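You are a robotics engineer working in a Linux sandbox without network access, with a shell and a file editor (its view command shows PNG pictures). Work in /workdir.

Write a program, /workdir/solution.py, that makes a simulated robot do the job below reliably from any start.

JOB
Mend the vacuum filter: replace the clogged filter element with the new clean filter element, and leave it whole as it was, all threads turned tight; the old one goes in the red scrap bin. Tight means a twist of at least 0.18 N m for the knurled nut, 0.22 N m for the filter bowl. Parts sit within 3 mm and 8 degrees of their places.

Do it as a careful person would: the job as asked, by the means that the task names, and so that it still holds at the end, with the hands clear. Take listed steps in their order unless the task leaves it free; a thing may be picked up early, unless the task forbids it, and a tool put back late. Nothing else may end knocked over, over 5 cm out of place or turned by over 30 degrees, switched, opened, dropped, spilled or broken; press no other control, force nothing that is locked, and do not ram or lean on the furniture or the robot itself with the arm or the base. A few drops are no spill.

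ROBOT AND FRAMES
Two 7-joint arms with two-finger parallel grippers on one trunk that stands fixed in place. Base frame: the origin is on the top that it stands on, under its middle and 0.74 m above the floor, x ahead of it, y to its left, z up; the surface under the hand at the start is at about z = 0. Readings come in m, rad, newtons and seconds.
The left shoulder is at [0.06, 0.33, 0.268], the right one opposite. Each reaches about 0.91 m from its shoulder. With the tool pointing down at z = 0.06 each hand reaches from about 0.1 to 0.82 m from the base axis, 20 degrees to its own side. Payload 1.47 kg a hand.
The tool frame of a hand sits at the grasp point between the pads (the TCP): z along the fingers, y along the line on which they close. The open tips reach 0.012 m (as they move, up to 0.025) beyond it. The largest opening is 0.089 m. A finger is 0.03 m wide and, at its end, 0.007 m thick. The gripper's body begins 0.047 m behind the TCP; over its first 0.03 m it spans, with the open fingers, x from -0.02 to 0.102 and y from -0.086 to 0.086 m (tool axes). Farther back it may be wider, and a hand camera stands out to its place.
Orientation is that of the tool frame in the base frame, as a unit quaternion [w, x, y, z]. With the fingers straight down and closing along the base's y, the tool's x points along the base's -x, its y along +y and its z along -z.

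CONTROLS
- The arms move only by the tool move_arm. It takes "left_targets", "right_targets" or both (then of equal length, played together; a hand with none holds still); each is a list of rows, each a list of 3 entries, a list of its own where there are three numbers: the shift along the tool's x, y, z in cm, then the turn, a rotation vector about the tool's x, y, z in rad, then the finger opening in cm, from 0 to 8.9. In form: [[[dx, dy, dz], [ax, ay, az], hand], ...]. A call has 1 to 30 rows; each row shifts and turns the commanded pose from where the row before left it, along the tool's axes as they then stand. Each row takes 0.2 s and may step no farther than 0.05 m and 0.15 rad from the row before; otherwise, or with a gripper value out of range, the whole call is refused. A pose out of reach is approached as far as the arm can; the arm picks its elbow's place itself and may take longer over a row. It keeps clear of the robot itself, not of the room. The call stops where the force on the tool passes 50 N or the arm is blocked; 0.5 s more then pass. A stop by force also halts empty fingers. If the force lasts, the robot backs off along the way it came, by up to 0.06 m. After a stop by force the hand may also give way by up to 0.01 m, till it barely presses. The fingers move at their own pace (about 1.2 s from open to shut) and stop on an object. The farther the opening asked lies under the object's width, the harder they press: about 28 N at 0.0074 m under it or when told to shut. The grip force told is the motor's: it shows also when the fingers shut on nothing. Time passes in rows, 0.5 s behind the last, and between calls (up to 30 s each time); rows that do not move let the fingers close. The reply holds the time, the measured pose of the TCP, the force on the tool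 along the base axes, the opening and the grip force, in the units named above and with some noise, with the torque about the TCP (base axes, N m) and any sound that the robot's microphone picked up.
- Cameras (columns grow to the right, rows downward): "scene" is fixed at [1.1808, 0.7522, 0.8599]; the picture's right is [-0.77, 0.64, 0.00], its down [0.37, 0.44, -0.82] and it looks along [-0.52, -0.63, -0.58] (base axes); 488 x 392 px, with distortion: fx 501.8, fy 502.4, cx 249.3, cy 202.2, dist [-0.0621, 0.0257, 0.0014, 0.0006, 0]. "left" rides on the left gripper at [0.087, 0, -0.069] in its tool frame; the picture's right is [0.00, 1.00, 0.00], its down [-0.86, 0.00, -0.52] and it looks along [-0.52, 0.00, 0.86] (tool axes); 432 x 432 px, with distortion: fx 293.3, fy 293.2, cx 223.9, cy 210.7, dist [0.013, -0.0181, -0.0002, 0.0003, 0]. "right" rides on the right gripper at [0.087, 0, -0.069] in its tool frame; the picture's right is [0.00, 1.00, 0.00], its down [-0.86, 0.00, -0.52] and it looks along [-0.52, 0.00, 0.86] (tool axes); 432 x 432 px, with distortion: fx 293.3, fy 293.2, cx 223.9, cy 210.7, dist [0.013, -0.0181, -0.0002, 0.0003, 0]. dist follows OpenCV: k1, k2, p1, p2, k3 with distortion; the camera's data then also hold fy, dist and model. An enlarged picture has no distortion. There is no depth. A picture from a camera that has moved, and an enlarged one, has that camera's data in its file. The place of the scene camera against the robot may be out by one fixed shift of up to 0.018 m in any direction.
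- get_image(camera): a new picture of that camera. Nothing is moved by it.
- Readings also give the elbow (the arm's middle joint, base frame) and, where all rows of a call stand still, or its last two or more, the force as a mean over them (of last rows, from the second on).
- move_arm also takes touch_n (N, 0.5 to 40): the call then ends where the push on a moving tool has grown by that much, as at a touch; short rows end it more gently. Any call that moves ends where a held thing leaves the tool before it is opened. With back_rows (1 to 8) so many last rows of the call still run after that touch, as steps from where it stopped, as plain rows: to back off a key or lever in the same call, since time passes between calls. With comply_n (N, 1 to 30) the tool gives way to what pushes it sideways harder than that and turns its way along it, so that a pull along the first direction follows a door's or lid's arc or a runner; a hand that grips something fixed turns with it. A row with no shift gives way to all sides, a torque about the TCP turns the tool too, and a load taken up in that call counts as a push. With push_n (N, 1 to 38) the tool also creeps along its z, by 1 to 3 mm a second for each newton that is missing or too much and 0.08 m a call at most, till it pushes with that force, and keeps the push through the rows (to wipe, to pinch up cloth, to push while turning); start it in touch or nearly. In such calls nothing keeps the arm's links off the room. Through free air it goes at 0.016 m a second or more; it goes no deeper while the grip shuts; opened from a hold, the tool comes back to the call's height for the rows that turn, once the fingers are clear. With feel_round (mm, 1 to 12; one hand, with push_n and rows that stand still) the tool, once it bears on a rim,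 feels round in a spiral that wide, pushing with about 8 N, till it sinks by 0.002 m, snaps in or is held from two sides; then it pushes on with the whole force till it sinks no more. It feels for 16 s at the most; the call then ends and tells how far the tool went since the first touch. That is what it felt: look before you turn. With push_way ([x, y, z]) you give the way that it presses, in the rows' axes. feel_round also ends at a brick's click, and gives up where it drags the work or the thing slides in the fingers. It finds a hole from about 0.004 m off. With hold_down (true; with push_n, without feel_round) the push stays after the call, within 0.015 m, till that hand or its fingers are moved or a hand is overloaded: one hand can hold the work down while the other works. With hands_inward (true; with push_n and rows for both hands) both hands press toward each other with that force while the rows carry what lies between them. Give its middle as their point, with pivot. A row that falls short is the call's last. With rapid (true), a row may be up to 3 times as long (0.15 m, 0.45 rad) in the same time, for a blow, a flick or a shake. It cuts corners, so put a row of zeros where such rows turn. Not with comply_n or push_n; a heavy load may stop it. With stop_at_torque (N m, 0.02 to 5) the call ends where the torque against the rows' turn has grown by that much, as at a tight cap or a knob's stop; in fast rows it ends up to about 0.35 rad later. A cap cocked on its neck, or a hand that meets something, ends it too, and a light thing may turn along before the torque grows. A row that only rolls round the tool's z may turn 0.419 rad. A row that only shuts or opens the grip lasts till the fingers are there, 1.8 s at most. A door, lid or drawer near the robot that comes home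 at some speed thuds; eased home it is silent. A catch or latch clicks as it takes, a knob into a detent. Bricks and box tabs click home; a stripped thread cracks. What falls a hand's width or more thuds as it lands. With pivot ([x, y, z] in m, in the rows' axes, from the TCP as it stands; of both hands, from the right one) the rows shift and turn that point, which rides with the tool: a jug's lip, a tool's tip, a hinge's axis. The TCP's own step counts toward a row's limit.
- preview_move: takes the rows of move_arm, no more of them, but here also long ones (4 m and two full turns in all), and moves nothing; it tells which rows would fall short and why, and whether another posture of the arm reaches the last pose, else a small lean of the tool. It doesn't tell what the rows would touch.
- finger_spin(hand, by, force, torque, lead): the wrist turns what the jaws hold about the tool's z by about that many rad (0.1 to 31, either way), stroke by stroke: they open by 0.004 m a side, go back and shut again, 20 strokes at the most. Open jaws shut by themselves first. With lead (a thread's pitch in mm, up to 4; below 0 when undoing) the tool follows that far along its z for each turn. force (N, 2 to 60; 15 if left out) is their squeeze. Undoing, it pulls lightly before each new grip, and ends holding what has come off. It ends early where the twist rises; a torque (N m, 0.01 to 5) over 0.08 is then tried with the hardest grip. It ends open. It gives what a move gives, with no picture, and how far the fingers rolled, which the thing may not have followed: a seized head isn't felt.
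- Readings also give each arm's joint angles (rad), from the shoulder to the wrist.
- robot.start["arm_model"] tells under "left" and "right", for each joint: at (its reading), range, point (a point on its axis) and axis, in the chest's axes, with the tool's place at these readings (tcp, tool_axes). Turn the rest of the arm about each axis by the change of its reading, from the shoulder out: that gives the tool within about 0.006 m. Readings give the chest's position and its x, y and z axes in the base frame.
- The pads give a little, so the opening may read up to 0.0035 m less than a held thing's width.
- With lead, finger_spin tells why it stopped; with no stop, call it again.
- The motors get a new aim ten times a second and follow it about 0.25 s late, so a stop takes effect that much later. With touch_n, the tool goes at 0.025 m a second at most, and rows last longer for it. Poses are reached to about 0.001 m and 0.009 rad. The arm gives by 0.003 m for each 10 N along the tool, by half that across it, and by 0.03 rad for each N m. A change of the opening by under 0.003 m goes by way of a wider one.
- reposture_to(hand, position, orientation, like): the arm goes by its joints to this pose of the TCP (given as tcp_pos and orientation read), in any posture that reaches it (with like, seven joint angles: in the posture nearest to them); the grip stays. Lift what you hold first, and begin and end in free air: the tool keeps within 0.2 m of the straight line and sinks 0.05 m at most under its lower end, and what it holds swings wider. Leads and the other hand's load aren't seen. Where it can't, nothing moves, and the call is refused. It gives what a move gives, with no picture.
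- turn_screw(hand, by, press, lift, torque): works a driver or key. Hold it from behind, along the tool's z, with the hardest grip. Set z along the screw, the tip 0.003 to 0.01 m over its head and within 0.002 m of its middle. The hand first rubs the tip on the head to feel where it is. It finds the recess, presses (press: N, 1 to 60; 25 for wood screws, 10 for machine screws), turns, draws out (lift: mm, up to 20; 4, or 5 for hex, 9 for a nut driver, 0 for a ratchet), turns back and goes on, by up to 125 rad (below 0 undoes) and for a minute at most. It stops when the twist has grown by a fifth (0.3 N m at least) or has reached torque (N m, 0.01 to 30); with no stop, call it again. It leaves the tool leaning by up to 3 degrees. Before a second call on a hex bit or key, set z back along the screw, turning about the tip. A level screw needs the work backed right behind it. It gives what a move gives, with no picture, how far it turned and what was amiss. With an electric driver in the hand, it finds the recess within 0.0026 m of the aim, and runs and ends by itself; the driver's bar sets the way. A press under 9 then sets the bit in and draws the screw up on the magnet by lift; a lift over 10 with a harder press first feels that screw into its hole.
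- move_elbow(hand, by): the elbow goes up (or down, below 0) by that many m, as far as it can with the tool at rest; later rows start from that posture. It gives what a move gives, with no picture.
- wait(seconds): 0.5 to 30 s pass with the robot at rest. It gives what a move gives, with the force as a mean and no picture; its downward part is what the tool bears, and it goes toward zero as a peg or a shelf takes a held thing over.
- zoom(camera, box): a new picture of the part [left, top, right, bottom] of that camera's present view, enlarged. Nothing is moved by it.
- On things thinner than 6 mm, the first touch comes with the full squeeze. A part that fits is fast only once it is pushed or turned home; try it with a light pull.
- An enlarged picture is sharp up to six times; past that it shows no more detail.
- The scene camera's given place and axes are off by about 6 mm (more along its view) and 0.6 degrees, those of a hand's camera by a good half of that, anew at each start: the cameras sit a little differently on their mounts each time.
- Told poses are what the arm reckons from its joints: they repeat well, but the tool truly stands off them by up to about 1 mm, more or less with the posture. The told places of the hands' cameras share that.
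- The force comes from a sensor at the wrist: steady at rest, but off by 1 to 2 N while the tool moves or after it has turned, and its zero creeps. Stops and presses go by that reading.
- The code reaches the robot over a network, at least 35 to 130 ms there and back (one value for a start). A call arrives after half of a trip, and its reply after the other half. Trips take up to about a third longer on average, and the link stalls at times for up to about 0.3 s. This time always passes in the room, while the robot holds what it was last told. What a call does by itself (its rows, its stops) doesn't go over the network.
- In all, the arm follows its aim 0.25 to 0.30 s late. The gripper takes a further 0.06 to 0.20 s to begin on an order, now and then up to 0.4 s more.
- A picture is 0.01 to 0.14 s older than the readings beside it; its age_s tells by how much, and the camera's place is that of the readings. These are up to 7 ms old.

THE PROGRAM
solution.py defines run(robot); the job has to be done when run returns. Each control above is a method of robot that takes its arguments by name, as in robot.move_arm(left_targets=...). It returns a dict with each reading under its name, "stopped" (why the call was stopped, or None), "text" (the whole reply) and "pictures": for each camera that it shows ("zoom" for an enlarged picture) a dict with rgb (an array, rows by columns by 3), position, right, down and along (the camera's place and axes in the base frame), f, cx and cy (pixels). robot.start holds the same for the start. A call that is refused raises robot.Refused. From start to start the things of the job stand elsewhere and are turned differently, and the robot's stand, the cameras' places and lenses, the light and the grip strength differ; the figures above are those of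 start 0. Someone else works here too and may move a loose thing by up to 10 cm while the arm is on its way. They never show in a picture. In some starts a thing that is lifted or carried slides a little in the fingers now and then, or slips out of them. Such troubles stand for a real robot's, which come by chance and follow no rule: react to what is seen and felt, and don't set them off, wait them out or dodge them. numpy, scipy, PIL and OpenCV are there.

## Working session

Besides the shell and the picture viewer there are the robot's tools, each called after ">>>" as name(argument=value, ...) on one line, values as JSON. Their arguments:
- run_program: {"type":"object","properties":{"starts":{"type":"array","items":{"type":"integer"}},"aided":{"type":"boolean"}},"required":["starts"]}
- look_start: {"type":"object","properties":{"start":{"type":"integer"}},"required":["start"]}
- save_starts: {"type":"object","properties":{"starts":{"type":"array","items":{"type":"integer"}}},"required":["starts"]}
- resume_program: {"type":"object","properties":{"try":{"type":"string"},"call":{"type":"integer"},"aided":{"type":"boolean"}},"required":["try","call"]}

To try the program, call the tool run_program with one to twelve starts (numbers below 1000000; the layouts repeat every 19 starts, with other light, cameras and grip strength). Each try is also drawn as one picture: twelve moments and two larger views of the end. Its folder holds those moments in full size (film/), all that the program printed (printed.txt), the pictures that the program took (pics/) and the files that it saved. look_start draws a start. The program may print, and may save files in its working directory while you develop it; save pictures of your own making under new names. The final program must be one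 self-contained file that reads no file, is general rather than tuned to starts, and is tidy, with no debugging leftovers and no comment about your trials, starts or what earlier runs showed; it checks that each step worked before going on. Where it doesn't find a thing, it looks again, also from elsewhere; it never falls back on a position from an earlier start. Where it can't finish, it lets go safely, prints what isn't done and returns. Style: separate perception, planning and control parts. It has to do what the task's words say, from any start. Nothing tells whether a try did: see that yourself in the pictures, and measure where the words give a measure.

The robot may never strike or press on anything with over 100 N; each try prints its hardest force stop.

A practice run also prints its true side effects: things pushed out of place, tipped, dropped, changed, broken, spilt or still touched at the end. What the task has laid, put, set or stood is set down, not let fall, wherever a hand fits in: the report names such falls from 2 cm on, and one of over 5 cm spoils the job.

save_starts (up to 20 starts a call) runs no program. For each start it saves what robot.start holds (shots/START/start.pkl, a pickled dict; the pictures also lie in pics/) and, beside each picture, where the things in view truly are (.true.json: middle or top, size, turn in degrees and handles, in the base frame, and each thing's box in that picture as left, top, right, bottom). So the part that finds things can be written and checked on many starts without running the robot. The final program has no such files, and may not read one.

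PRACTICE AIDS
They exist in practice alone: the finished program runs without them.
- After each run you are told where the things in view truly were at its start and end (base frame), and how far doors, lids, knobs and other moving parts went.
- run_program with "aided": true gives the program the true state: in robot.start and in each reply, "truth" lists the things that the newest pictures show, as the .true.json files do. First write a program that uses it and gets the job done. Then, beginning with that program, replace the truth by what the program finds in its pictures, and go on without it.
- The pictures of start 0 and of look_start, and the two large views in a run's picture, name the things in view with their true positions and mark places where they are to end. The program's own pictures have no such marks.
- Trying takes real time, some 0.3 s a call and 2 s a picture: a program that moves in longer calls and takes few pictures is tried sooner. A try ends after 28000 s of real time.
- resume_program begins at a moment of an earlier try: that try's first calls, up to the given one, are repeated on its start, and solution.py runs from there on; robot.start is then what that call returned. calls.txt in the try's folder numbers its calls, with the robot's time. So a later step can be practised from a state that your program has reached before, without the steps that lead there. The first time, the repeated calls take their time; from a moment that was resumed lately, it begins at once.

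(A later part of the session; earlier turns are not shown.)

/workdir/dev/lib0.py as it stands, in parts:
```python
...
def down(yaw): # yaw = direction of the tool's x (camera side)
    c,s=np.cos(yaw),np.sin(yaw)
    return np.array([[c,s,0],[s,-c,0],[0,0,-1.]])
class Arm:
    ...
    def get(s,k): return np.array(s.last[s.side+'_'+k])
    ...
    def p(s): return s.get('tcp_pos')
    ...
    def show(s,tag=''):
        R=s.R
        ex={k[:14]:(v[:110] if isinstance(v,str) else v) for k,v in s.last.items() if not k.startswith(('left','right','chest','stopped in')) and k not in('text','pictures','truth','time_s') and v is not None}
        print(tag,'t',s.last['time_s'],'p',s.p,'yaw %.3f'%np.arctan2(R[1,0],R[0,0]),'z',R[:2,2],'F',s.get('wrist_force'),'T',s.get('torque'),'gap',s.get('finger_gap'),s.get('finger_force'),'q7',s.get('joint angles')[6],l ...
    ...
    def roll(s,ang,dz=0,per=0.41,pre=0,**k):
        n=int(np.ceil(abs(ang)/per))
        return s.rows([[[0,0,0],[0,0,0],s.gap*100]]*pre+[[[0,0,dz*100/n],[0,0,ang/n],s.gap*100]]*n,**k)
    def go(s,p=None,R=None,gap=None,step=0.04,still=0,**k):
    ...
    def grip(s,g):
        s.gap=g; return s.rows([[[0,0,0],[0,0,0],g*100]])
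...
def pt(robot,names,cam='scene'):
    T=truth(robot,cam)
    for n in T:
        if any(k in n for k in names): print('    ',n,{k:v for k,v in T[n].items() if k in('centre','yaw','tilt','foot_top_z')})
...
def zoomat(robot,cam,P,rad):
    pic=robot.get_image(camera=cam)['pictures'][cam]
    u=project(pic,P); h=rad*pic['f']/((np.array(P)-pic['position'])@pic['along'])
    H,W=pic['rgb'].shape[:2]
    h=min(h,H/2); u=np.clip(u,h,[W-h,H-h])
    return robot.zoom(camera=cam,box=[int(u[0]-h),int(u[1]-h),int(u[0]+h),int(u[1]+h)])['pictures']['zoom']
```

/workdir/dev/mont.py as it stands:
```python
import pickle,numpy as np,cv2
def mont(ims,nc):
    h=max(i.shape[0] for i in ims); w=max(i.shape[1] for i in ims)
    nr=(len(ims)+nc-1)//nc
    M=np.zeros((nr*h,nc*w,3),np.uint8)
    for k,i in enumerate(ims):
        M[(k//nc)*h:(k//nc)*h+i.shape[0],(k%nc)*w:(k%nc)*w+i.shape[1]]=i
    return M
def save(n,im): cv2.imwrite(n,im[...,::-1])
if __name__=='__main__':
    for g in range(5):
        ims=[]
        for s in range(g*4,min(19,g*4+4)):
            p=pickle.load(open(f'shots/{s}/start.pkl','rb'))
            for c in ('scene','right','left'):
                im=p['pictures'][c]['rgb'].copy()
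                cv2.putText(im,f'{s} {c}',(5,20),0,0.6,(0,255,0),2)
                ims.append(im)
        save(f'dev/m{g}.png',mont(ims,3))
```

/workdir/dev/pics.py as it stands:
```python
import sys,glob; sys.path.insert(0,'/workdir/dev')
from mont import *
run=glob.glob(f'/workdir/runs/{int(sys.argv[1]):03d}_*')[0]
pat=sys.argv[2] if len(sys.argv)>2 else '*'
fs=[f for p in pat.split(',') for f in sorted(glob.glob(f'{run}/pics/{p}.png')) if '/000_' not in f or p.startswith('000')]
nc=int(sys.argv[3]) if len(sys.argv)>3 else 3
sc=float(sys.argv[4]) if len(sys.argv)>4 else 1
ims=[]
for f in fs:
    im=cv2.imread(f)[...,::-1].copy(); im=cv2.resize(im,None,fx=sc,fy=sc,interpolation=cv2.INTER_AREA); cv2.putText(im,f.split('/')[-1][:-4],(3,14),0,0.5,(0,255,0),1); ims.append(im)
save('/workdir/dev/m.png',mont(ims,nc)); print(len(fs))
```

>>> run_program(starts=[3,10], aided=true)

```text
start 3: the program ran to its end; ended at 64 s after 37 calls; force stops 0; side effects: filter bowl is still touched; picture: runs/006_start3/film.png
truly, at the start (base frame, m): clean filter element middle [0.163, -0.254, 0.028], turned -131.0 degrees; baffle cap middle [0.29, -0.07, 0.1], turned -90.0 degrees; knurled nut middle [0.29, -0.07, 0.114], turned -90.0 degrees; filter bowl middle [0.29, -0.07, 0.088], turned -90.0 degrees; clogged filter element middle [0.29, -0.07, 0.07], turned -90.0 degrees; leaflet middle [0.546, 0.027, 0.133], turned -109.0 degrees; red scrap bin middle [0.227, 0.222, 0.038], turned -117.0 degrees
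truly, at the end (base frame, m): clean filter element middle [0.163, -0.254, 0.028], turned -131.0 degrees; baffle cap middle [0.29, -0.07, 0.1], turned -90.0 degrees; knurled nut middle [0.29, -0.07, 0.114], turned -90.0 degrees; filter bowl middle [0.29, -0.071, 0.101], turned -28.0 degrees; clogged filter element middle [0.29, -0.07, 0.07], turned -90.0 degrees; leaflet middle [0.546, 0.027, 0.133], turned -109.0 degrees; red scrap bin middle [0.227, 0.222, 0.038], turned -117.0 degrees
6 27.8 q7 2.171 []
pull t 49.0 p [ 0.2899 -0.0704  0.1199] yaw -1.455 z [-0.0043  0.0012] F [ 0.9 -0.2 -2.4] T [ 0.1  -0.17  0.08] gap 0.0556 27.1 q7 2.171 []
t t 49.9 p [ 0.29   -0.0704  0.1199] yaw -1.310 z [-0.0044  0.0009] F [ 0.4  0.4 -2.9] T [ 0.06 -0.17  0.05] gap 0.0556 27.5 q7 2.032 []
t t 50.8 p [ 0.2901 -0.0703  0.12  ] yaw -1.162 z [-0.0044  0.0005] F [ 0.8 -0.3 -3.3] T [ 0.07 -0.21  0.06] gap 0.0556 27.6 q7 1.892 []
t t 51.7 p [ 0.29   -0.0704  0.121 ] yaw -1.006 z [-0.0035  0.0019] F [ 0.  -1.  -0.9] T [ 0.1  -0.18  0.08] gap 0.0556 27.1 q7 1.742 []
t t 52.6 p [ 0.2901 -0.0704  0.1205] yaw -0.856 z [-0.0018  0.0008] F [ 0.6 -1.4 -0.6] T [ 0.15 -0.1   0.09] gap 0.0556 27.3 q7 1.599 []
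t t 53.5 p [ 0.2898 -0.0704  0.1208] yaw -0.709 z [-0.0026 -0.0012] F [ 0.1 -1.3 -0.8] T [ 0.15 -0.21  0.09] gap 0.0556 27.1 q7 1.457 []
t t 54.4 p [ 0.29   -0.0705  0.1213] yaw -0.561 z [-0.0025 -0.0014] F [ 0.3 -0.7 -0.6] T [ 0.1  -0.22  0.09] gap 0.0556 27.3 q7 1.314 []
t t 55.3 p [ 0.2899 -0.0703  0.1206] yaw -0.411 z [-0.0024 -0.0015] F [ 0.5 -0.7 -0.7] T [ 0.06 -0.17  0.1 ] gap 0.0556 27.5 q7 1.169 []
t t 56.2 p [ 0.29   -0.0704  0.121 ] yaw -0.257 z [ 0. -0.] F [ 0.3 -0.6 -0.8] T [ 0.06 -0.18  0.1 ] gap 0.0556 27.3 q7 1.023 []
t t 57.1 p [ 0.29   -0.0703  0.1207] yaw -0.106 z [ 0. -0.] F [ 0.  -1.3 -1.2] T [ 0.15 -0.22  0.1 ] gap 0.0556 27.4 q7 0.88 []
t t 58.0 p [ 0.2899 -0.0702  0.1211] yaw 0.040 z [0. 0.] F [-0.3 -0.9 -0.9] T [ 0.08 -0.25  0.1 ] gap 0.0556 27.4 q7 0.737 []
     filter bowl {'centre': [0.29, -0.07, 0.095], 'yaw': -28.0, 'tilt': 0, 'foot_top_z': [0.049, 0.141]}
pull t 59.0 p [ 0.2901 -0.0704  0.1216] yaw 0.038 z [-0.     0.002] F [ 0.7 -0.7 -0.6] T [ 0.09 -0.13  0.09] gap 0.0556 27.5 q7 0.737 []
pull t 59.9 p [ 0.29   -0.0705  0.123 ] yaw 0.038 z [0. 0.] F [ 0.9 -1.3 -0.3] T [ 0.12 -0.08  0.1 ] gap 0.0556 27.2 q7 0.737 []
pull t 60.8 p [ 0.2898 -0.0705  0.124 ] yaw 0.038 z [0. 0.] F [ 0.2 -1.3 -0.5] T [ 0.14 -0.18  0.09] gap 0.0556 26.9 q7 0.737 []
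pull t 61.7 p [ 0.29   -0.0704  0.1247] yaw 0.038 z [0. 0.] F [ 0.5 -1.1 -0.7] T [ 0.11 -0.14  0.1 ] gap 0.0556 27.2 q7 0.737 []
pull t 62.6 p [ 0.29   -0.0703  0.1262] yaw 0.038 z [0.002 0.   ] F [ 0.8 -1.1 -0.8] T [ 0.11 -0.09  0.09] gap 0.0556 27.5 q7 0.735 []
pull t 63.5 p [ 0.29   -0.0702  0.127 ] yaw 0.038 z [0. 0.] F [ 0.2 -0.6 -0.5] T [ 0.02 -0.18  0.1 ] gap 0.0556 26.9 q7 0.735 []
     filter bowl {'centre': [0.29, -0.071, 0.101], 'yaw': -28.0, 'tilt': 0, 'foot_top_z': [0.055, 0.147]}

start 10: the program ran to its end; ended at 60 s after 37 calls; force stops 0; side effects: filter bowl is still touched; picture: runs/006_start10/film.png
truly, at the start (base frame, m): clean filter element middle [0.24, -0.178, 0.028], turned 14.0 degrees; baffle cap middle [0.29, -0.07, 0.1], turned -90.0 degrees; knurled nut middle [0.29, -0.07, 0.114], turned -90.0 degrees; filter bowl middle [0.29, -0.07, 0.088], turned -90.0 degrees; clogged filter element middle [0.29, -0.07, 0.07], turned -90.0 degrees; red scrap bin top [0.228, 0.152, 0.003], turned -90.0 degrees; leaflet middle [0.52, -0.075, 0.133], turned -108.0 degrees; red scrap bin middle [0.215, 0.152, 0.038], turned -90.0 degrees
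truly, at the end (base frame, m): clean filter element middle [0.24, -0.178, 0.028], turned 14.0 degrees; baffle cap middle [0.29, -0.07, 0.1], turned -90.0 degrees; knurled nut middle [0.29, -0.07, 0.114], turned -90.0 degrees; filter bowl middle [0.29, -0.07, 0.101], turned -30.0 degrees; clogged filter element middle [0.29, -0.07, 0.07], turned -90.0 degrees; red scrap bin top [0.228, 0.152, 0.003], turned -90.0 degrees; leaflet middle [0.52, -0.075, 0.133], turned -108.0 degrees; red scrap bin middle [0.215, 0.152, 0.038], turned -90.0 degrees
0.0701  0.12  ] yaw -1.460 z [-0.0002  0.0028] F [ 0.6  0.6 -2.2] T [ 0.03 -0.02  0.06] gap 0.0551 26.9 q7 2.183 []
t t 47.3 p [ 0.2901 -0.0701  0.1201] yaw -1.310 z [-0.0004  0.0028] F [ 0.9  0.2 -2.7] T [ 0.01 -0.01  0.  ] gap 0.0551 26.7 q7 2.04 []
t t 48.1 p [ 0.2901 -0.0701  0.1201] yaw -1.158 z [-0.0006  0.0028] F [ 0.2  0.  -2.7] T [ 0.03 -0.06  0.01] gap 0.0551 26.6 q7 1.895 []
t t 49.0 p [ 0.2902 -0.0702  0.1212] yaw -1.003 z [-0.0018  0.001 ] F [ 0.   0.  -0.3] T [0.   0.   0.04] gap 0.0551 26.2 q7 1.744 []
t t 49.8 p [ 0.2901 -0.07    0.1209] yaw -0.856 z [-0.0018  0.0008] F [-0.3 -0.4 -0.6] T [ 0.05 -0.04  0.03] gap 0.0551 27.3 q7 1.604 []
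t t 50.6 p [ 0.2901 -0.0702  0.1212] yaw -0.707 z [-0.0019  0.0007] F [ 0.  -0.6 -0.3] T [0.09 0.01 0.04] gap 0.0551 27.3 q7 1.459 []
t t 51.4 p [ 0.2896 -0.0702  0.1215] yaw -0.561 z [-0.0019  0.0006] F [ 0.2 -0.5 -0.4] T [ 0.07 -0.01  0.03] gap 0.0551 26.8 q7 1.319 []
t t 52.3 p [ 0.2899 -0.0702  0.1213] yaw -0.409 z [-0.0039  0.0008] F [-0.2 -0.1 -0.4] T [ 0.01 -0.02  0.03] gap 0.0551 26.8 q7 1.171 []
t t 53.1 p [ 0.2897 -0.0703  0.1217] yaw -0.257 z [-0.004   0.0005] F [ 0.  -0.3 -0.4] T [0.04 0.   0.04] gap 0.0551 26.7 q7 1.026 []
t t 53.9 p [ 0.2898 -0.07    0.1217] yaw -0.112 z [-0.002   0.0001] F [-0.2 -0.3 -0.3] T [ 0.04 -0.03  0.04] gap 0.0551 26.8 q7 0.887 []
t t 54.8 p [ 0.2898 -0.07    0.1212] yaw 0.038 z [-0.002 -0.   ] F [-0.3 -0.3 -0.4] T [ 0.04 -0.03  0.03] gap 0.0551 26.8 q7 0.742 []
     filter bowl {'centre': [0.29, -0.07, 0.095], 'yaw': -30.0, 'tilt': 0, 'foot_top_z': [0.049, 0.141]}
pull t 55.7 p [ 0.2897 -0.0701  0.1224] yaw 0.036 z [-0.002 -0.   ] F [-0.2 -0.2 -0.1] T [ 0.02 -0.03  0.04] gap 0.0551 27.2 q7 0.742 []
pull t 56.5 p [ 0.2897 -0.0704  0.1232] yaw 0.036 z [-0.002 -0.   ] F [-0.3 -0.3 -0.4] T [ 0.04 -0.04  0.04] gap 0.0551 27.1 q7 0.742 []
pull t 57.4 p [ 0.2895 -0.0702  0.124 ] yaw 0.036 z [-0.002 -0.   ] F [-0.2 -0.2 -0.4] T [ 0.02 -0.03  0.04] gap 0.0551 27.0 q7 0.742 []
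pull t 58.2 p [ 0.2897 -0.0702  0.1248] yaw 0.036 z [-0.002 -0.   ] F [-0.2 -0.2 -0.5] T [ 0.02 -0.02  0.03] gap 0.0551 26.7 q7 0.742 []
pull t 59.0 p [ 0.2897 -0.0701  0.1263] yaw 0.036 z [-0.002 -0.   ] F [-0.2 -0.5 -0.3] T [ 0.07 -0.02  0.04] gap 0.0551 27.1 q7 0.74 []
pull t 59.9 p [ 0.2897 -0.0702  0.1273] yaw 0.036 z [-0.002 -0.   ] F [ 0.  -0.4 -0.4] T [0.05 0.   0.03] gap 0.0551 27.7 q7 0.74 []
     filter bowl {'centre': [0.29, -0.07, 0.101], 'yaw': -30.0, 'tilt': 0, 'foot_top_z': [0.055, 0.147]}
```

```bash
cd /workdir; cat runs/006*/printed.txt
```

```text
 t 2.4 p [0.4502 0.4509 0.4502] yaw -3.140 z [-0.002 -0.004] F [ 0.  -0.1  0.2] T [ 0.02 -0.01 -0.01] gap 0.0889 0.1 q7 -3.063 []
 t 4.5 p [ 0.2893 -0.0697  0.2   ] yaw 3.142 z [ 0.    -0.002] F [ 0.1  0.2 -0.1] T [-0.03  0.01  0.01] gap 0.0889 0.1 q7 -2.169 []
 t 7.5 p [ 0.2896 -0.0698  0.1998] yaw -1.460 z [ 0. -0.] F [-0.3 -0.2  0.4] T [ 0.01 -0.04  0.03] gap 0.0889 0.1 q7 2.159 []
 t 9.2 p [ 0.2895 -0.0703  0.1144] yaw -1.455 z [-0.0013 -0.0015] F [-0.1 -0.2  0.2] T [0.01 0.   0.04] gap 0.072 0.1 q7 2.185 []
grip t 11.1 p [ 0.2899 -0.0702  0.1151] yaw -1.458 z [ 0.0015 -0.0013] F [ 0.4 -0.2  0.6] T [0.01 0.02 0.02] gap 0.0554 27.2 q7 2.185 []
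turned t 14.3 p [ 0.2898 -0.0703  0.1166] yaw 3.142 z [-0.002 -0.002] F [ 0.1  0.5 -0.1] T [-0.04  0.05 -0.03] gap 0.0554 27.5 q7 -2.257 []
back t 17.9 p [ 0.2899 -0.0704  0.1164] yaw -1.463 z [-0.0015  0.0013] F [-0.3 -0.2  0.1] T [ 0.02 -0.04  0.02] gap 0.0659 0.0 q7 2.19 []
grip t 19.7 p [ 0.29   -0.0703  0.1164] yaw -1.460 z [-0.0015  0.0013] F [-0.2 -0.2  0.6] T [ 0.02 -0.03  0.02] gap 0.0551 27.0 q7 2.189 []
turned t 22.7 p [ 0.2901 -0.0704  0.1178] yaw 3.142 z [0.    0.002] F [0.1 0.6 0.1] T [-0.06  0.   -0.05] gap 0.0551 26.9 q7 -2.265 []
back t 26.3 p [ 0.29   -0.0703  0.1173] yaw -1.465 z [-0.0001  0.0028] F [-0.1 -0.3  0.2] T [ 0.04 -0.02  0.02] gap 0.0662 0.1 q7 2.182 []
grip t 28.3 p [ 0.29   -0.0701  0.1175] yaw -1.458 z [ 0. -0.] F [-0.2 -0.3  0.6] T [ 0.02 -0.02  0.03] gap 0.0562 27.0 q7 2.176 []
turned t 31.3 p [ 0.2902 -0.07    0.1188] yaw 3.142 z [ 0.    -0.002] F [ 0.9 -0.6  0. ] T [-0.02  0.01  0.  ] gap 0.0562 27.0 q7 -2.258 []
back t 35.0 p [ 0.2894 -0.0694  0.1185] yaw -1.458 z [-0.0028 -0.0002] F [ 0.  -0.1  0.2] T [0.   0.   0.04] gap 0.0659 0.1 q7 2.182 []
grip t 36.9 p [ 0.2899 -0.0701  0.1185] yaw -1.458 z [-0.0028 -0.0002] F [ 0.  -0.1  0.5] T [0.   0.   0.04] gap 0.0562 27.1 q7 2.182 []
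turned t 40.0 p [ 0.29   -0.07    0.1199] yaw 3.140 z [0.    0.002] F [ 0.3  0.  -0.2] T [ 0.01  0.   -0.04] gap 0.0562 27.3 q7 -2.248 []
back t 43.6 p [ 0.2897 -0.0697  0.1196] yaw -1.458 z [ 0. -0.] F [-0.2 -0.1  0.5] T [ 0.02 -0.03  0.03] gap 0.0659 0.0 q7 2.187 []
     filter bowl {'centre': [0.29, -0.07, 0.094], 'yaw': -116.0, 'tilt': 0, 'foot_top_z': [0.048, 0.14]}
grip t 45.7 p [ 0.2901 -0.0701  0.12  ] yaw -1.460 z [-0.0002  0.0028] F [-0.3 -0.1  0.7] T [ 0.01 -0.02  0.04] gap 0.0551 26.9 q7 2.183 []
pull t 46.5 p [ 0.29   -0.0701  0.12  ] yaw -1.460 z [-0.0002  0.0028] F [ 0.6  0.6 -2.2] T [ 0.03 -0.02  0.06] gap 0.0551 26.9 q7 2.183 []
t t 47.3 p [ 0.2901 -0.0701  0.1201] yaw -1.310 z [-0.0004  0.0028] F [ 0.9  0.2 -2.7] T [ 0.01 -0.01  0.  ] gap 0.0551 26.7 q7 2.04 []
t t 48.1 p [ 0.2901 -0.0701  0.1201] yaw -1.158 z [-0.0006  0.0028] F [ 0.2  0.  -2.7] T [ 0.03 -0.06  0.01] gap 0.0551 26.6 q7 1.895 []
t t 49.0 p [ 0.2902 -0.0702  0.1212] yaw -1.003 z [-0.0018  0.001 ] F [ 0.   0.  -0.3] T [0.   0.   0.04] gap 0.0551 26.2 q7 1.744 []
t t 49.8 p [ 0.2901 -0.07    0.1209] yaw -0.856 z [-0.0018  0.0008] F [-0.3 -0.4 -0.6] T [ 0.05 -0.04  0.03] gap 0.0551 27.3 q7 1.604 []
t t 50.6 p [ 0.2901 -0.0702  0.1212] yaw -0.707 z [-0.0019  0.0007] F [ 0.  -0.6 -0.3] T [0.09 0.01 0.04] gap 0.0551 27.3 q7 1.459 []
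t t 51.4 p [ 0.2896 -0.0702  0.1215] yaw -0.561 z [-0.0019  0.0006] F [ 0.2 -0.5 -0.4] T [ 0.07 -0.01  0.03] gap 0.0551 26.8 q7 1.319 []
t t 52.3 p [ 0.2899 -0.0702  0.1213] yaw -0.409 z [-0.0039  0.0008] F [-0.2 -0.1 -0.4] T [ 0.01 -0.02  0.03] gap 0.0551 26.8 q7 1.171 []
t t 53.1 p [ 0.2897 -0.0703  0.1217] yaw -0.257 z [-0.004   0.0005] F [ 0.  -0.3 -0.4] T [0.04 0.   0.04] gap 0.0551 26.7 q7 1.026 []
t t 53.9 p [ 0.2898 -0.07    0.1217] yaw -0.112 z [-0.002   0.0001] F [-0.2 -0.3 -0.3] T [ 0.04 -0.03  0.04] gap 0.0551 26.8 q7 0.887 []
t t 54.8 p [ 0.2898 -0.07    0.1212] yaw 0.038 z [-0.002 -0.   ] F [-0.3 -0.3 -0.4] T [ 0.04 -0.03  0.03] gap 0.0551 26.8 q7 0.742 []
     filter bowl {'centre': [0.29, -0.07, 0.095], 'yaw': -30.0, 'tilt': 0, 'foot_top_z': [0.049, 0.141]}
pull t 55.7 p [ 0.2897 -0.0701  0.1224] yaw 0.036 z [-0.002 -0.   ] F [-0.2 -0.2 -0.1] T [ 0.02 -0.03  0.04] gap 0.0551 27.2 q7 0.742 []
pull t 56.5 p [ 0.2897 -0.0704  0.1232] yaw 0.036 z [-0.002 -0.   ] F [-0.3 -0.3 -0.4] T [ 0.04 -0.04  0.04] gap 0.0551 27.1 q7 0.742 []
pull t 57.4 p [ 0.2895 -0.0702  0.124 ] yaw 0.036 z [-0.002 -0.   ] F [-0.2 -0.2 -0.4] T [ 0.02 -0.03  0.04] gap 0.0551 27.0 q7 0.742 []
pull t 58.2 p [ 0.2897 -0.0702  0.1248] yaw 0.036 z [-0.002 -0.   ] F [-0.2 -0.2 -0.5] T [ 0.02 -0.02  0.03] gap 0.0551 26.7 q7 0.742 []
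pull t 59.0 p [ 0.2897 -0.0701  0.1263] yaw 0.036 z [-0.002 -0.   ] F [-0.2 -0.5 -0.3] T [ 0.07 -0.02  0.04] gap 0.0551 27.1 q7 0.74 []
pull t 59.9 p [ 0.2897 -0.0702  0.1273] yaw 0.036 z [-0.002 -0.   ] F [ 0.  -0.4 -0.4] T [0.05 0.   0.03] gap 0.0551 27.7 q7 0.74 []
     filter bowl {'centre': [0.29, -0.07, 0.101], 'yaw': -30.0, 'tilt': 0, 'foot_top_z': [0.055, 0.147]}
 t 2.6 p [0.4495 0.4498 0.4499] yaw 3.142 z [ 0.    -0.002] F [ 0.1 -0.2  0. ] T [0.   0.01 0.  ] gap 0.0889 0.1 q7 -3.06 []
 t 4.7 p [ 0.2894 -0.0702  0.1999] yaw -3.140 z [-0.002 -0.002] F [0.8 0.  0.6] T [0.02 0.12 0.  ] gap 0.0889 0.1 q7 -2.155 []
 t 7.8 p [ 0.2905 -0.0704  0.1999] yaw -1.463 z [-0.0028 -0.0002] F [ 0.4 -0.8 -0.2] T [ 0.07 -0.09  0.09] gap 0.0889 0.2 q7 2.171 []
 t 9.6 p [ 0.2902 -0.0704  0.1148] yaw -1.460 z [-0.0042 -0.0016] F [ 0.4 -0.8 -0.1] T [ 0.07 -0.1   0.07] gap 0.072 0.0 q7 2.196 []
grip t 11.6 p [ 0.2899 -0.0702  0.1148] yaw -1.460 z [-0.0028 -0.0002] F [ 0.3 -0.9  0.1] T [ 0.07 -0.12  0.08] gap 0.0556 27.4 q7 2.194 []
turned t 14.7 p [ 0.2892 -0.0697  0.1166] yaw -3.136 z [0.002 0.004] F [-2.9  2.8  0.6] T [ 0.32  0.04 -0.05] gap 0.0556 27.0 q7 -2.257 []
back t 18.7 p [ 0.2898 -0.0705  0.1159] yaw -1.460 z [-0.0028 -0.0002] F [ 0.2 -0.9  0.4] T [ 0.07 -0.12  0.08] gap 0.066 0.0 q7 2.196 []
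grip t 20.6 p [ 0.2897 -0.0703  0.1163] yaw -1.458 z [-0.0027 -0.003 ] F [ 0.  -0.9  0.1] T [ 0.08 -0.14  0.07] gap 0.0551 27.7 q7 2.196 []
turned t 23.7 p [ 0.2892 -0.0696  0.1177] yaw -3.140 z [-0.004  0.004] F [-2.9  2.7  1.2] T [ 0.21 -0.01 -0.04] gap 0.0551 27.2 q7 -2.267 []
back t 27.5 p [ 0.2902 -0.0699  0.1176] yaw -1.463 z [-0.0015  0.0013] F [ 1.1 -1.4  0.4] T [0.16 0.   0.08] gap 0.0663 0.0 q7 2.196 []
grip t 29.6 p [ 0.2899 -0.0699  0.1175] yaw -1.458 z [-0.0028 -0.0002] F [ 0.3 -0.7  0.3] T [ 0.05 -0.1   0.07] gap 0.0556 27.2 q7 2.194 []
turned t 32.6 p [ 0.2894 -0.0697  0.119 ] yaw -3.140 z [-0.     0.004] F [-2.4  2.6  0.8] T [ 0.27  0.03 -0.05] gap 0.0556 26.9 q7 -2.264 []
back t 36.5 p [ 0.2897 -0.071   0.1185] yaw -1.460 z [-0.0015  0.0013] F [ 0.  -0.7 -0.5] T [ 0.06 -0.16  0.07] gap 0.066 0.0 q7 2.176 []
grip t 38.6 p [ 0.2897 -0.0706  0.1189] yaw -1.460 z [-0.0015  0.0013] F [ 0.  -0.8  0.4] T [ 0.05 -0.15  0.07] gap 0.0559 26.7 q7 2.178 []
turned t 41.6 p [ 0.2891 -0.07    0.1204] yaw -3.136 z [-0.002 -0.   ] F [-3.5  2.5  3.2] T [ 0.01  0.01 -0.05] gap 0.0559 26.9 q7 -2.26 []
back t 45.8 p [ 0.2899 -0.0704  0.1198] yaw -1.460 z [-0.0015  0.0013] F [-0.3 -0.9  0.2] T [ 0.09 -0.19  0.08] gap 0.066 0.1 q7 2.176 []
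     filter bowl {'centre': [0.29, -0.07, 0.094], 'yaw': -114.0, 'tilt': 0, 'foot_top_z': [0.048, 0.14]}
grip t 48.0 p [ 0.2899 -0.0704  0.1199] yaw -1.455 z [-0.0043  0.0012] F [ 0.1 -1.1  0.4] T [ 0.11 -0.14  0.07] gap 0.0556 27.8 q7 2.171 []
pull t 49.0 p [ 0.2899 -0.0704  0.1199] yaw -1.455 z [-0.0043  0.0012] F [ 0.9 -0.2 -2.4] T [ 0.1  -0.17  0.08] gap 0.0556 27.1 q7 2.171 []
t t 49.9 p [ 0.29   -0.0704  0.1199] yaw -1.310 z [-0.0044  0.0009] F [ 0.4  0.4 -2.9] T [ 0.06 -0.17  0.05] gap 0.0556 27.5 q7 2.032 []
t t 50.8 p [ 0.2901 -0.0703  0.12  ] yaw -1.162 z [-0.0044  0.0005] F [ 0.8 -0.3 -3.3] T [ 0.07 -0.21  0.06] gap 0.0556 27.6 q7 1.892 []
t t 51.7 p [ 0.29   -0.0704  0.121 ] yaw -1.006 z [-0.0035  0.0019] F [ 0.  -1.  -0.9] T [ 0.1  -0.18  0.08] gap 0.0556 27.1 q7 1.742 []
t t 52.6 p [ 0.2901 -0.0704  0.1205] yaw -0.856 z [-0.0018  0.0008] F [ 0.6 -1.4 -0.6] T [ 0.15 -0.1   0.09] gap 0.0556 27.3 q7 1.599 []
t t 53.5 p [ 0.2898 -0.0704  0.1208] yaw -0.709 z [-0.0026 -0.0012] F [ 0.1 -1.3 -0.8] T [ 0.15 -0.21  0.09] gap 0.0556 27.1 q7 1.457 []
t t 54.4 p [ 0.29   -0.0705  0.1213] yaw -0.561 z [-0.0025 -0.0014] F [ 0.3 -0.7 -0.6] T [ 0.1  -0.22  0.09] gap 0.0556 27.3 q7 1.314 []
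t t 55.3 p [ 0.2899 -0.0703  0.1206] yaw -0.411 z [-0.0024 -0.0015] F [ 0.5 -0.7 -0.7] T [ 0.06 -0.17  0.1 ] gap 0.0556 27.5 q7 1.169 []
t t 56.2 p [ 0.29   -0.0704  0.121 ] yaw -0.257 z [ 0. -0.] F [ 0.3 -0.6 -0.8] T [ 0.06 -0.18  0.1 ] gap 0.0556 27.3 q7 1.023 []
t t 57.1 p [ 0.29   -0.0703  0.1207] yaw -0.106 z [ 0. -0.] F [ 0.  -1.3 -1.2] T [ 0.15 -0.22  0.1 ] gap 0.0556 27.4 q7 0.88 []
t t 58.0 p [ 0.2899 -0.0702  0.1211] yaw 0.040 z [0. 0.] F [-0.3 -0.9 -0.9] T [ 0.08 -0.25  0.1 ] gap 0.0556 27.4 q7 0.737 []
     filter bowl {'centre': [0.29, -0.07, 0.095], 'yaw': -28.0, 'tilt': 0, 'foot_top_z': [0.049, 0.141]}
pull t 59.0 p [ 0.2901 -0.0704  0.1216] yaw 0.038 z [-0.     0.002] F [ 0.7 -0.7 -0.6] T [ 0.09 -0.13  0.09] gap 0.0556 27.5 q7 0.737 []
pull t 59.9 p [ 0.29   -0.0705  0.123 ] yaw 0.038 z [0. 0.] F [ 0.9 -1.3 -0.3] T [ 0.12 -0.08  0.1 ] gap 0.0556 27.2 q7 0.737 []
pull t 60.8 p [ 0.2898 -0.0705  0.124 ] yaw 0.038 z [0. 0.] F [ 0.2 -1.3 -0.5] T [ 0.14 -0.18  0.09] gap 0.0556 26.9 q7 0.737 []
pull t 61.7 p [ 0.29   -0.0704  0.1247] yaw 0.038 z [0. 0.] F [ 0.5 -1.1 -0.7] T [ 0.11 -0.14  0.1 ] gap 0.0556 27.2 q7 0.737 []
pull t 62.6 p [ 0.29   -0.0703  0.1262] yaw 0.038 z [0.002 0.   ] F [ 0.8 -1.1 -0.8] T [ 0.11 -0.09  0.09] gap 0.0556 27.5 q7 0.735 []
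pull t 63.5 p [ 0.29   -0.0702  0.127 ] yaw 0.038 z [0. 0.] F [ 0.2 -0.6 -0.5] T [ 0.02 -0.18  0.1 ] gap 0.0556 26.9 q7 0.735 []
     filter bowl {'centre': [0.29, -0.071, 0.101], 'yaw': -28.0, 'tilt': 0, 'foot_top_z': [0.055, 0.147]}
```

```bash
cd /workdir; cat >> dev/lib0.py <<'E'
import builtins
_log=open('log.txt','w')
def print(*a): builtins.print(*a,file=_log,flush=True)
Z=np.array([0,0,1.])
def unscrew(a,pitch,open_gap,n):
    for i in range(n):
        a.grip(0.0); z=a.cp[2]; f0=a.get('wrist_force')[2]
        a.go(a.cp+0.0015*Z)
        a.roll(-4.6,-pitch*4.6/6.283); a.show('turned')
        if a.get('wrist_force')[2]-f0>-1.6:
            a.go(a.cp+0.002*Z); a.show('pull')
            if a.get('wrist_force')[2]-f0>-2.5: return True
        a.go(np.r_[a.cp[:2],z+pitch*4.6/6.283])
        a.gap=open_gap; a.roll(4.6,pre=2)
def setdown(a,B,z):
    a.go(B+a.cp[2]*Z,down(np.pi))
    a.go(B+(z+0.005)*Z)
    a.go(B+(z-0.01)*Z,touch_n=3,step=0.002); a.show('touch')
E
cat dev/lib0.py - > solution.py <<'E'
def run(robot):
    a=Arm(robot,'right'); l=Arm(robot,'left')
    F=np.array([0.29,-0.07,0])
    l.go([0.45,0.45,0.45])
    a.go(F+0.2*Z,down(np.pi))
    a.roll(4.6)
    a.go(F+0.125*Z,gap=0.072,step=0.02)
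    unscrew(a,0.002,0.066,6)
    h=a.p[2]-0.0495
    a.go(F+0.24*Z,step=0.02)
    B=np.array([0.38,-0.27,0]); N=np.array([0.28,-0.22,0]); C=np.array([0.28,-0.33,0]); E=np.array([0.163,-0.254,0]); O=np.array([0.3,0.08,0])
    zoomat(robot,'scene',F+0.12*Z,0.1)
    setdown(a,B,0.083); a.grip(0.08); a.go(B+0.16*Z); zoomat(robot,'right',B+0.05*Z,0.07)
    a.go(F+0.18*Z,gap=0.04); zoomat(robot,'right',F+0.1*Z,0.05); a.roll(4.6); a.go(F+0.1325*Z,step=0.02)
    unscrew(a,0.001,0.035,12)
    a.go(F+0.17*Z); pt(robot,['nut'],'right'); zoomat(robot,'scene',F+0.1*Z,0.05)
    setdown(a,N,0.027); a.grip(0.06); a.go(N+0.08*Z); zoomat(robot,'right',N+0.01*Z,0.03);a.go(N+0.17*Z)
    a.go(F+0.17*Z,gap=0.06); zoomat(robot,'right',F+0.1*Z,0.04); a.go(F+0.117*Z,step=0.02); a.grip(0); a.show('cap')
    a.go(F+0.125*Z,step=0.002); a.show('cap up');a.go(F+0.16*Z); pt(robot,['cap'],'right'); zoomat(robot,'scene',F+0.1*Z,0.05)
    setdown(a,C,0.025); a.grip(0.07); a.go(C+0.08*Z); zoomat(robot,'right',C+0.01*Z,0.03);a.go(C+0.17*Z)
    a.go(F+0.17*Z,gap=0.06); zoomat(robot,'right',F+0.1*Z,0.04); a.go(F+0.1*Z,step=0.02); a.grip(0); a.show('el')
    for i in range(5): a.go(a.cp+0.002*Z); a.show('el up')
    a.go(F+0.2*Z,step=0.02); pt(robot,['clog'],'right'); zoomat(robot,'scene',F+0.12*Z,0.08);zoomat(robot,'scene',F+0.08*Z,0.05)
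    setdown(a,O,0.058); a.grip(0.06); a.go(O+0.17*Z); zoomat(robot,'right',O+0.03*Z,0.05)
    a.go(F+0.17*Z,gap=0.07); zoomat(robot,'right',F+0.07*Z,0.05)
    a.go(E+0.17*Z,down(np.pi/2)); a.go(E+0.1*Z);zoomat(robot,'right',E+0.03*Z,0.05); a.go(E+0.058*Z); a.grip(0); a.show('new')
    a.go(E+0.19*Z); a.go(F+0.19*Z,down(np.pi)); a.show('over'); pt(robot,['clean'],'right')
E
```

```text
(no output)
```

>>> run_program(starts=[3], aided=true)

```text
start 3: the program ran to its end; ended at 219 s after 147 calls; force stops 0; side effects: none; picture: runs/007_start3/film.png
truly, at the start (base frame, m): clean filter element middle [0.163, -0.254, 0.028], turned -131.0 degrees; baffle cap middle [0.29, -0.07, 0.1], turned -90.0 degrees; knurled nut middle [0.29, -0.07, 0.114], turned -90.0 degrees; filter bowl middle [0.29, -0.07, 0.088], turned -90.0 degrees; clogged filter element middle [0.29, -0.07, 0.07], turned -90.0 degrees; leaflet middle [0.546, 0.027, 0.133], turned -109.0 degrees; red scrap bin middle [0.227, 0.222, 0.038], turned -117.0 degrees
truly, at the end (base frame, m): clean filter element middle [0.163, -0.254, 0.028], turned -131.0 degrees; baffle cap middle [0.28, -0.33, 0.006], turned -89.0 degrees; knurled nut middle [0.28, -0.22, 0.008], turned -148.0 degrees; filter bowl middle [0.38, -0.27, 0.046], turned 149.0 degrees; clogged filter element middle [0.3, 0.079, 0.028], turned -90.0 degrees; leaflet middle [0.546, 0.027, 0.133], turned -109.0 degrees; red scrap bin middle [0.227, 0.222, 0.038], turned -117.0 degrees
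```

```bash
cd /workdir; ls runs/007*; cut -c1-170 runs/007*/log.txt; python3 dev/pics.py 7 '*zoom' 4 0.8
```

```text
calls.txt
film
film.png
log.txt
pics
printed.txt
solution.py
turned t 15.2 p [ 0.2894 -0.0699  0.1265] yaw -3.138 z [-0.     0.004] F [-1.7  3.3 -1.9] T [ 0.    0.   -0.04] gap 0.0556 27.1 q7 -2.234 []
turned t 26.2 p [ 0.289  -0.0699  0.1274] yaw -3.138 z [-0.     0.004] F [-2.8  3.6 -2.8] T [-0.01 -0.03 -0.04] gap 0.0551 27.3 q7 -2.232 []
turned t 37.1 p [ 0.289  -0.0697  0.1285] yaw -3.140 z [-0.     0.006] F [-2.   2.5 -2.5] T [ 0.29  0.07 -0.05] gap 0.0556 27.0 q7 -2.234 []
turned t 48.0 p [ 0.2891 -0.0699  0.13  ] yaw -3.136 z [-0.     0.006] F [-2.1  2.8 -2.4] T [ 0.28  0.   -0.05] gap 0.0559 26.8 q7 -2.239 []
turned t 58.9 p [ 0.2901 -0.0703  0.1317] yaw -3.136 z [-0.002  0.002] F [0.1 0.1 0.1] T [0.05 0.03 0.  ] gap 0.0551 26.6 q7 -2.241 []
pull t 59.8 p [ 0.2901 -0.0706  0.1336] yaw -3.140 z [0. 0.] F [ 0.2 -0.2 -0.5] T [0.04 0.03 0.  ] gap 0.0551 27.0 q7 -2.238 []
touch t 66.9 p [ 0.3803 -0.2701  0.0825] yaw -3.140 z [0. 0.] F [ 0.1 -0.3  0.4] T [0.02 0.03 0.  ] gap 0.0551 27.6 q7 -2.712 [('stopped', 'stopped in row 4 (right hand):
turned t 81.9 p [ 0.2884 -0.0696  0.1329] yaw -3.136 z [-0.004 -0.   ] F [-4.3 -0.4 -2.9] T [ 0.03 -0.05 -0.02] gap 0.0252 28.0 q7 -2.243 []
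turned t 92.4 p [ 0.2899 -0.0696  0.1341] yaw -3.134 z [-0.004  0.002] F [-2.7  2.1 -4.7] T [ 0.02 -0.03 -0.02] gap 0.0255 27.9 q7 -2.25 []
turned t 103.0 p [ 0.2899 -0.0697  0.1353] yaw -3.138 z [-0.004 -0.   ] F [-3.2  1.7 -4.8] T [ 0.07 -0.03 -0.02] gap 0.026 28.1 q7 -2.243 []
turned t 113.5 p [ 0.2894 -0.0697  0.1366] yaw -3.134 z [-0.006 -0.   ] F [-2.6  1.6 -3.7] T [ 0.04 -0.01 -0.03] gap 0.026 28.7 q7 -2.246 []
turned t 124.3 p [ 0.289  -0.0697  0.1378] yaw -3.134 z [0.002 0.002] F [-2.9  0.9 -3.6] T [ 0.1  -0.01 -0.02] gap 0.0252 28.1 q7 -2.243 []
turned t 134.7 p [ 0.2895 -0.0696  0.1387] yaw -3.142 z [-0.002  0.002] F [-2.6  1.6 -4.2] T [ 0.04 -0.01 -0.02] gap 0.0252 28.1 q7 -2.239 []
turned t 144.8 p [ 0.2896 -0.0698  0.1398] yaw -3.142 z [-0.002  0.002] F [-2.1  1.5 -4.5] T [ 0.06  0.05 -0.02] gap 0.0255 28.0 q7 -2.236 []
turned t 155.1 p [ 0.2905 -0.0698  0.143 ] yaw 3.142 z [0.    0.002] F [-0.1 -0.1  0.2] T [ 0.01 -0.01 -0.01] gap 0.026 28.0 q7 -2.232 []
pull t 156.0 p [ 0.2904 -0.0696  0.145 ] yaw 3.140 z [0.002 0.002] F [ 0.1  0.  -0.6] T [0.   0.01 0.  ] gap 0.026 28.1 q7 -2.231 []
     knurled nut {'centre': [0.291, -0.07, 0.152], 'yaw': -148.0, 'tilt': 1, 'foot_top_z': [0.144, 0.161]}
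touch t 162.0 p [ 0.2808 -0.2196  0.0296] yaw 3.138 z [0.002 0.002] F [ 0.5 -0.1  0.4] T [0.05 0.04 0.  ] gap 0.026 28.0 q7 -2.44 [('stopped', 'stopped in row 5 (right ha
cap t 171.4 p [ 0.2899 -0.0701  0.1162] yaw 3.140 z [-0.002  0.   ] F [0.3 0.2 0.7] T [-0.02  0.06  0.  ] gap 0.0408 27.9 q7 -2.239 []
cap up t 172.9 p [ 0.2896 -0.0703  0.1244] yaw 3.140 z [-0.002  0.   ] F [-0.2  0.3 -0.4] T [-0.04 -0.02 -0.01] gap 0.0408 27.4 q7 -2.236 []
     baffle cap {'centre': [0.29, -0.07, 0.143], 'yaw': -89.0, 'tilt': 0, 'foot_top_z': [0.137, 0.149]}
touch t 179.6 p [ 0.2797 -0.3297  0.0243] yaw 3.140 z [-0.002  0.   ] F [ 0.1 -0.3  1.2] T [0.01 0.05 0.01] gap 0.0408 27.3 q7 -2.672 [('stopped', 'stopped in row 5 (righ
el t 189.7 p [ 0.2892 -0.0701  0.0995] yaw 3.140 z [0. 0.] F [-0.1 -0.4  0.7] T [ 0.04 -0.01  0.01] gap 0.0341 28.3 q7 -2.246 []
el up t 190.6 p [ 0.2891 -0.07    0.1015] yaw 3.140 z [0. 0.] F [0.1 0.  0.1] T [0.   0.01 0.  ] gap 0.0341 28.3 q7 -2.246 []
el up t 191.7 p [ 0.2892 -0.0699  0.1033] yaw 3.140 z [0. 0.] F [-0.2  0.   0.3] T [ 0.   -0.03  0.  ] gap 0.0341 28.0 q7 -2.244 []
el up t 192.7 p [ 0.2891 -0.0699  0.1052] yaw 3.140 z [0. 0.] F [ 0.4 -0.5 -0.1] T [0.07 0.06 0.01] gap 0.0341 27.9 q7 -2.244 []
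el up t 193.5 p [ 0.2893 -0.07    0.1072] yaw 3.140 z [0. 0.] F [0.1 0.2 0. ] T [-0.03  0.02  0.  ] gap 0.0341 27.9 q7 -2.244 []
el up t 194.4 p [ 0.2894 -0.0698  0.1093] yaw 3.140 z [0. 0.] F [ 0.1 -0.4  0.3] T [ 0.05  0.01 -0.01] gap 0.0341 27.7 q7 -2.243 []
     clogged filter element {'centre': [0.291, -0.07, 0.17], 'yaw': -90.0, 'tilt': 0, 'foot_top_z': [0.142, 0.198]}
touch t 201.6 p [0.2993 0.0797 0.0573] yaw -3.136 z [ 0.    -0.002] F [0.8 0.2 0.8] T [0.01 0.1  0.  ] gap 0.0341 27.8 q7 -2.133 [('stopped', 'stopped in row 5 (right han
new t 214.4 p [ 0.1627 -0.2525  0.1108] yaw 1.568 z [-0.0028 -0.0057] F [ 0.5 -0.7 -0.3] T [ 0.05 -0.07  0.07] gap 0.0 22.4 q7 -0.079 []
over t 219.1 p [ 0.2913 -0.0678  0.2412] yaw 3.140 z [-0.008 -0.012] F [ 0.   0.3 -0.5] T [-0.04 -0.02  0.  ] gap 0.0 22.6 q7 -1.337 []
     clean filter element {'centre': [0.163, -0.254, 0.028], 'yaw': -131.0, 'tilt': 0, 'foot_top_z': [0.0, 0.056]}
14
```

View /workdir/dev/m.png

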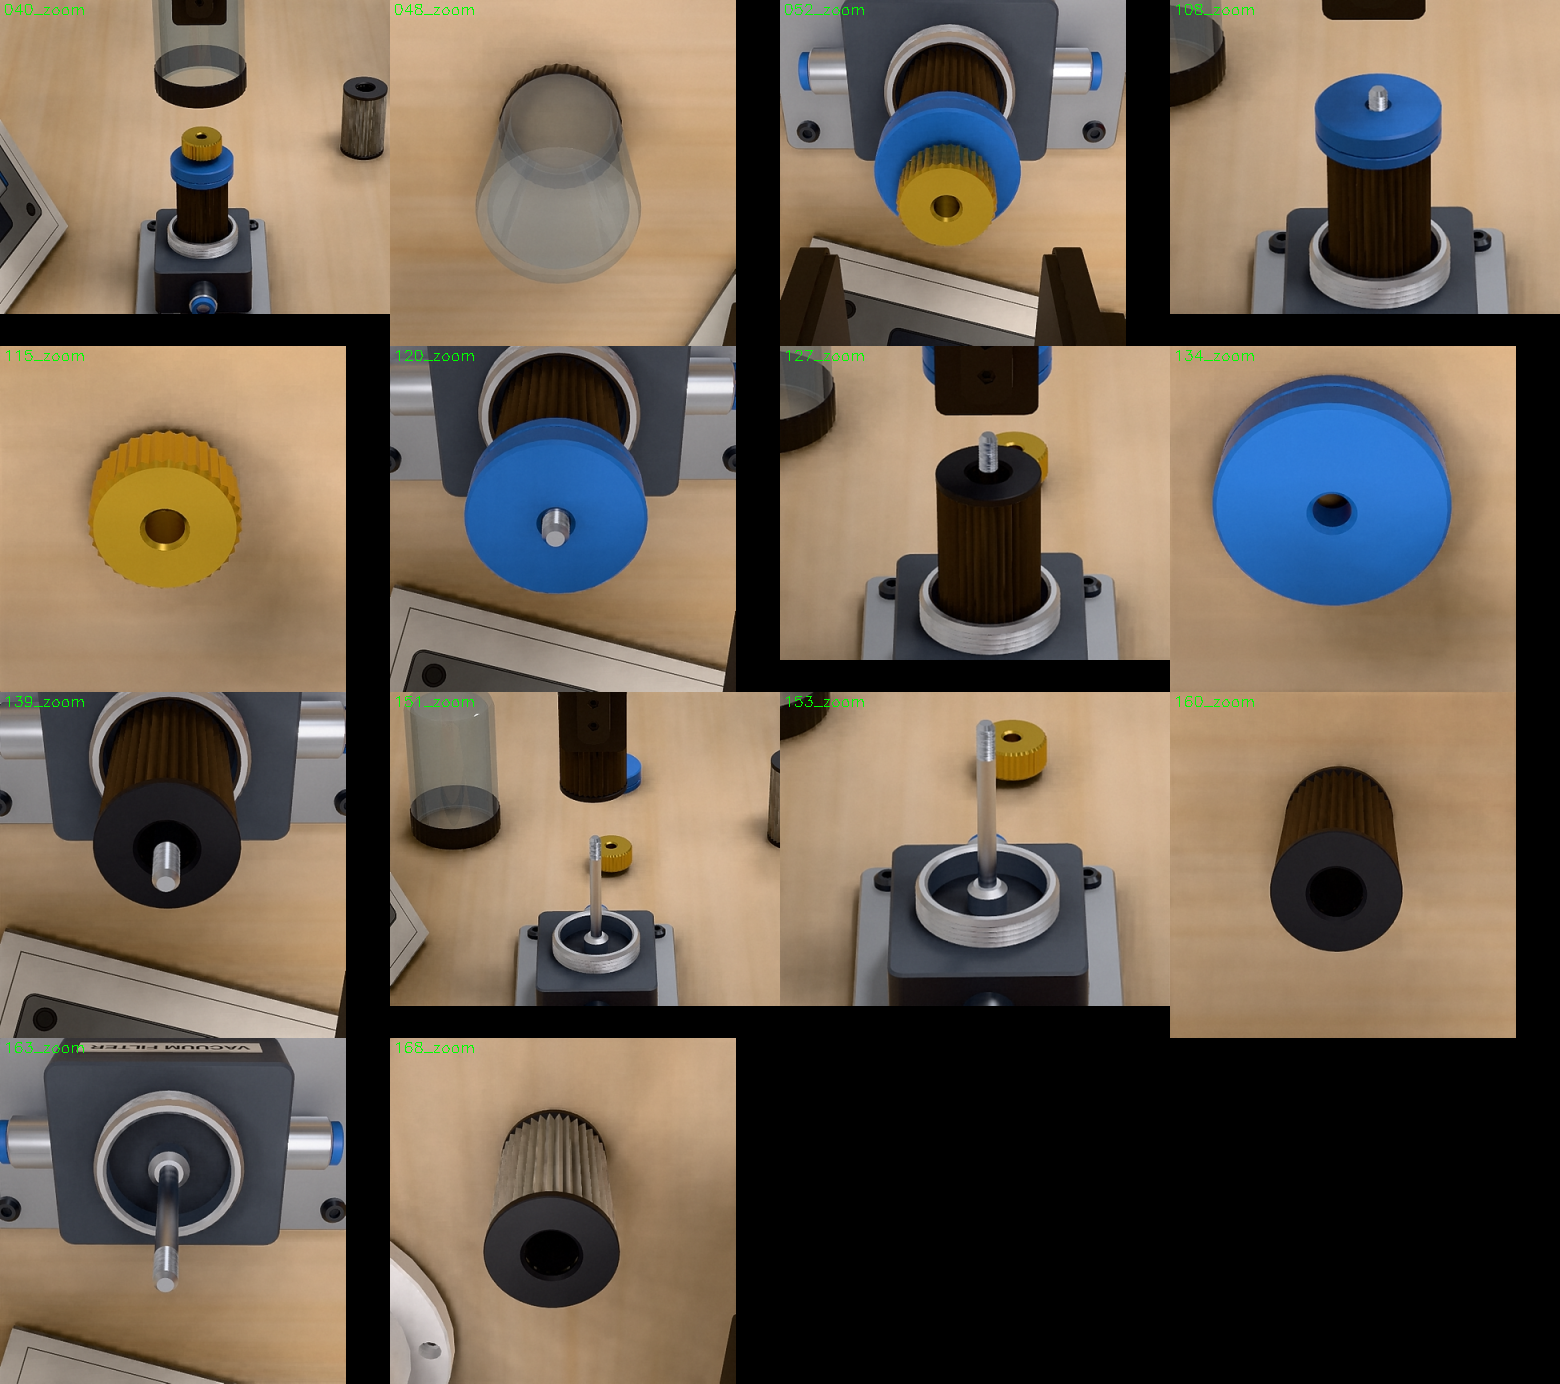

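```bash
cd /workdir; cat dev/lib0.py - > solution.py <<'E'
def screw(a,pitch,open_gap,n,name,tq):
    for i in range(n):
        if i: a.grip(0.0)
        z=a.cp[2]
        if i<2: a.go(a.cp-0.001*Z); a.show('press')
        a.roll(4.6,pitch*4.6/6.283,stop_at_torque=tq); a.show('turned'); 
        if a.last['stopped']: print(a.last['stopped']); pt(robot_,[name],'right'); return
        if i<3: pt(robot_,[name],'right')
        a.go(np.r_[a.cp[:2],z-pitch*4.6/6.283])
        a.gap=open_gap; a.roll(-4.6,pre=2)
def run(robot):
    global robot_; robot_=robot
    a=Arm(robot,'right'); l=Arm(robot,'left')
    F=np.array([0.29,-0.07,0])
    B=np.array([0.38,-0.27,0]); N=np.array([0.2805,-0.22,0]); C=np.array([0.28,-0.33,0]); E=np.array([0.163,-0.254,0]); O=np.array([0.3,0.08,0])
    print(a.last['text'])
    a.go([0.3,-0.5,0.35],down(1.0),gap=0.06); a.show()
    l.roll(-2.0); l.go([0.3,0,0.3],down(-1.5)); l.go(E+0.17*Z,down(0),gap=0.06); l.show(); l.go(E+0.058*Z); l.grip(0); l.show('new'); print(l.last['text'])
    l.go(E+0.19*Z); l.go(F+0.19*Z); l.show('over'); pt(robot,['clean'],'left')
    l.go(F+0.09*Z,touch_n=8,step=0.005); l.show('seat'); pt(robot,['clean'],'left')
    l.grip(0.06); l.go(F+0.25*Z); l.go([0.35,0.4,0.4]); pt(robot,['clean'])
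    a.go(C+0.15*Z,down(2.5)); a.show(); a.cp=a.p; a.cR=a.R; a.go(C+0.15*Z,down(2.5)); a.go(C+0.026*Z); a.grip(0); a.show('cap'); a.go(C+0.15*Z); a.go(F+0.15*Z,down(np.pi)); a.show(); pt(robot,['cap'],'right'); zoomat(robot,'right',F+0.12*Z,0.04)
    a.go(F+0.11*Z,touch_n=5,step=0.003); a.show('seat'); pt(robot,['cap'],'right')
    a.grip(0.06); a.go(F+0.17*Z); a.go(N+0.17*Z); a.go(N+0.028*Z); a.grip(0); a.show('nut'); a.go(N+0.15*Z); a.go(F+0.15*Z); a.show(); pt(robot,['nut'],'right'); zoomat(robot,'right',F+0.12*Z,0.04)
    a.go(F+0.13*Z,touch_n=3,step=0.001); a.show('seat'); pt(robot,['nut'],'right')
    screw(a,0.001,0.035,12,'nut',0.1)
    for i in range(6):
        a.roll(0.08); a.show('t')
    pt(robot,['nut'],'right')
E
```

```text
(no output)
```

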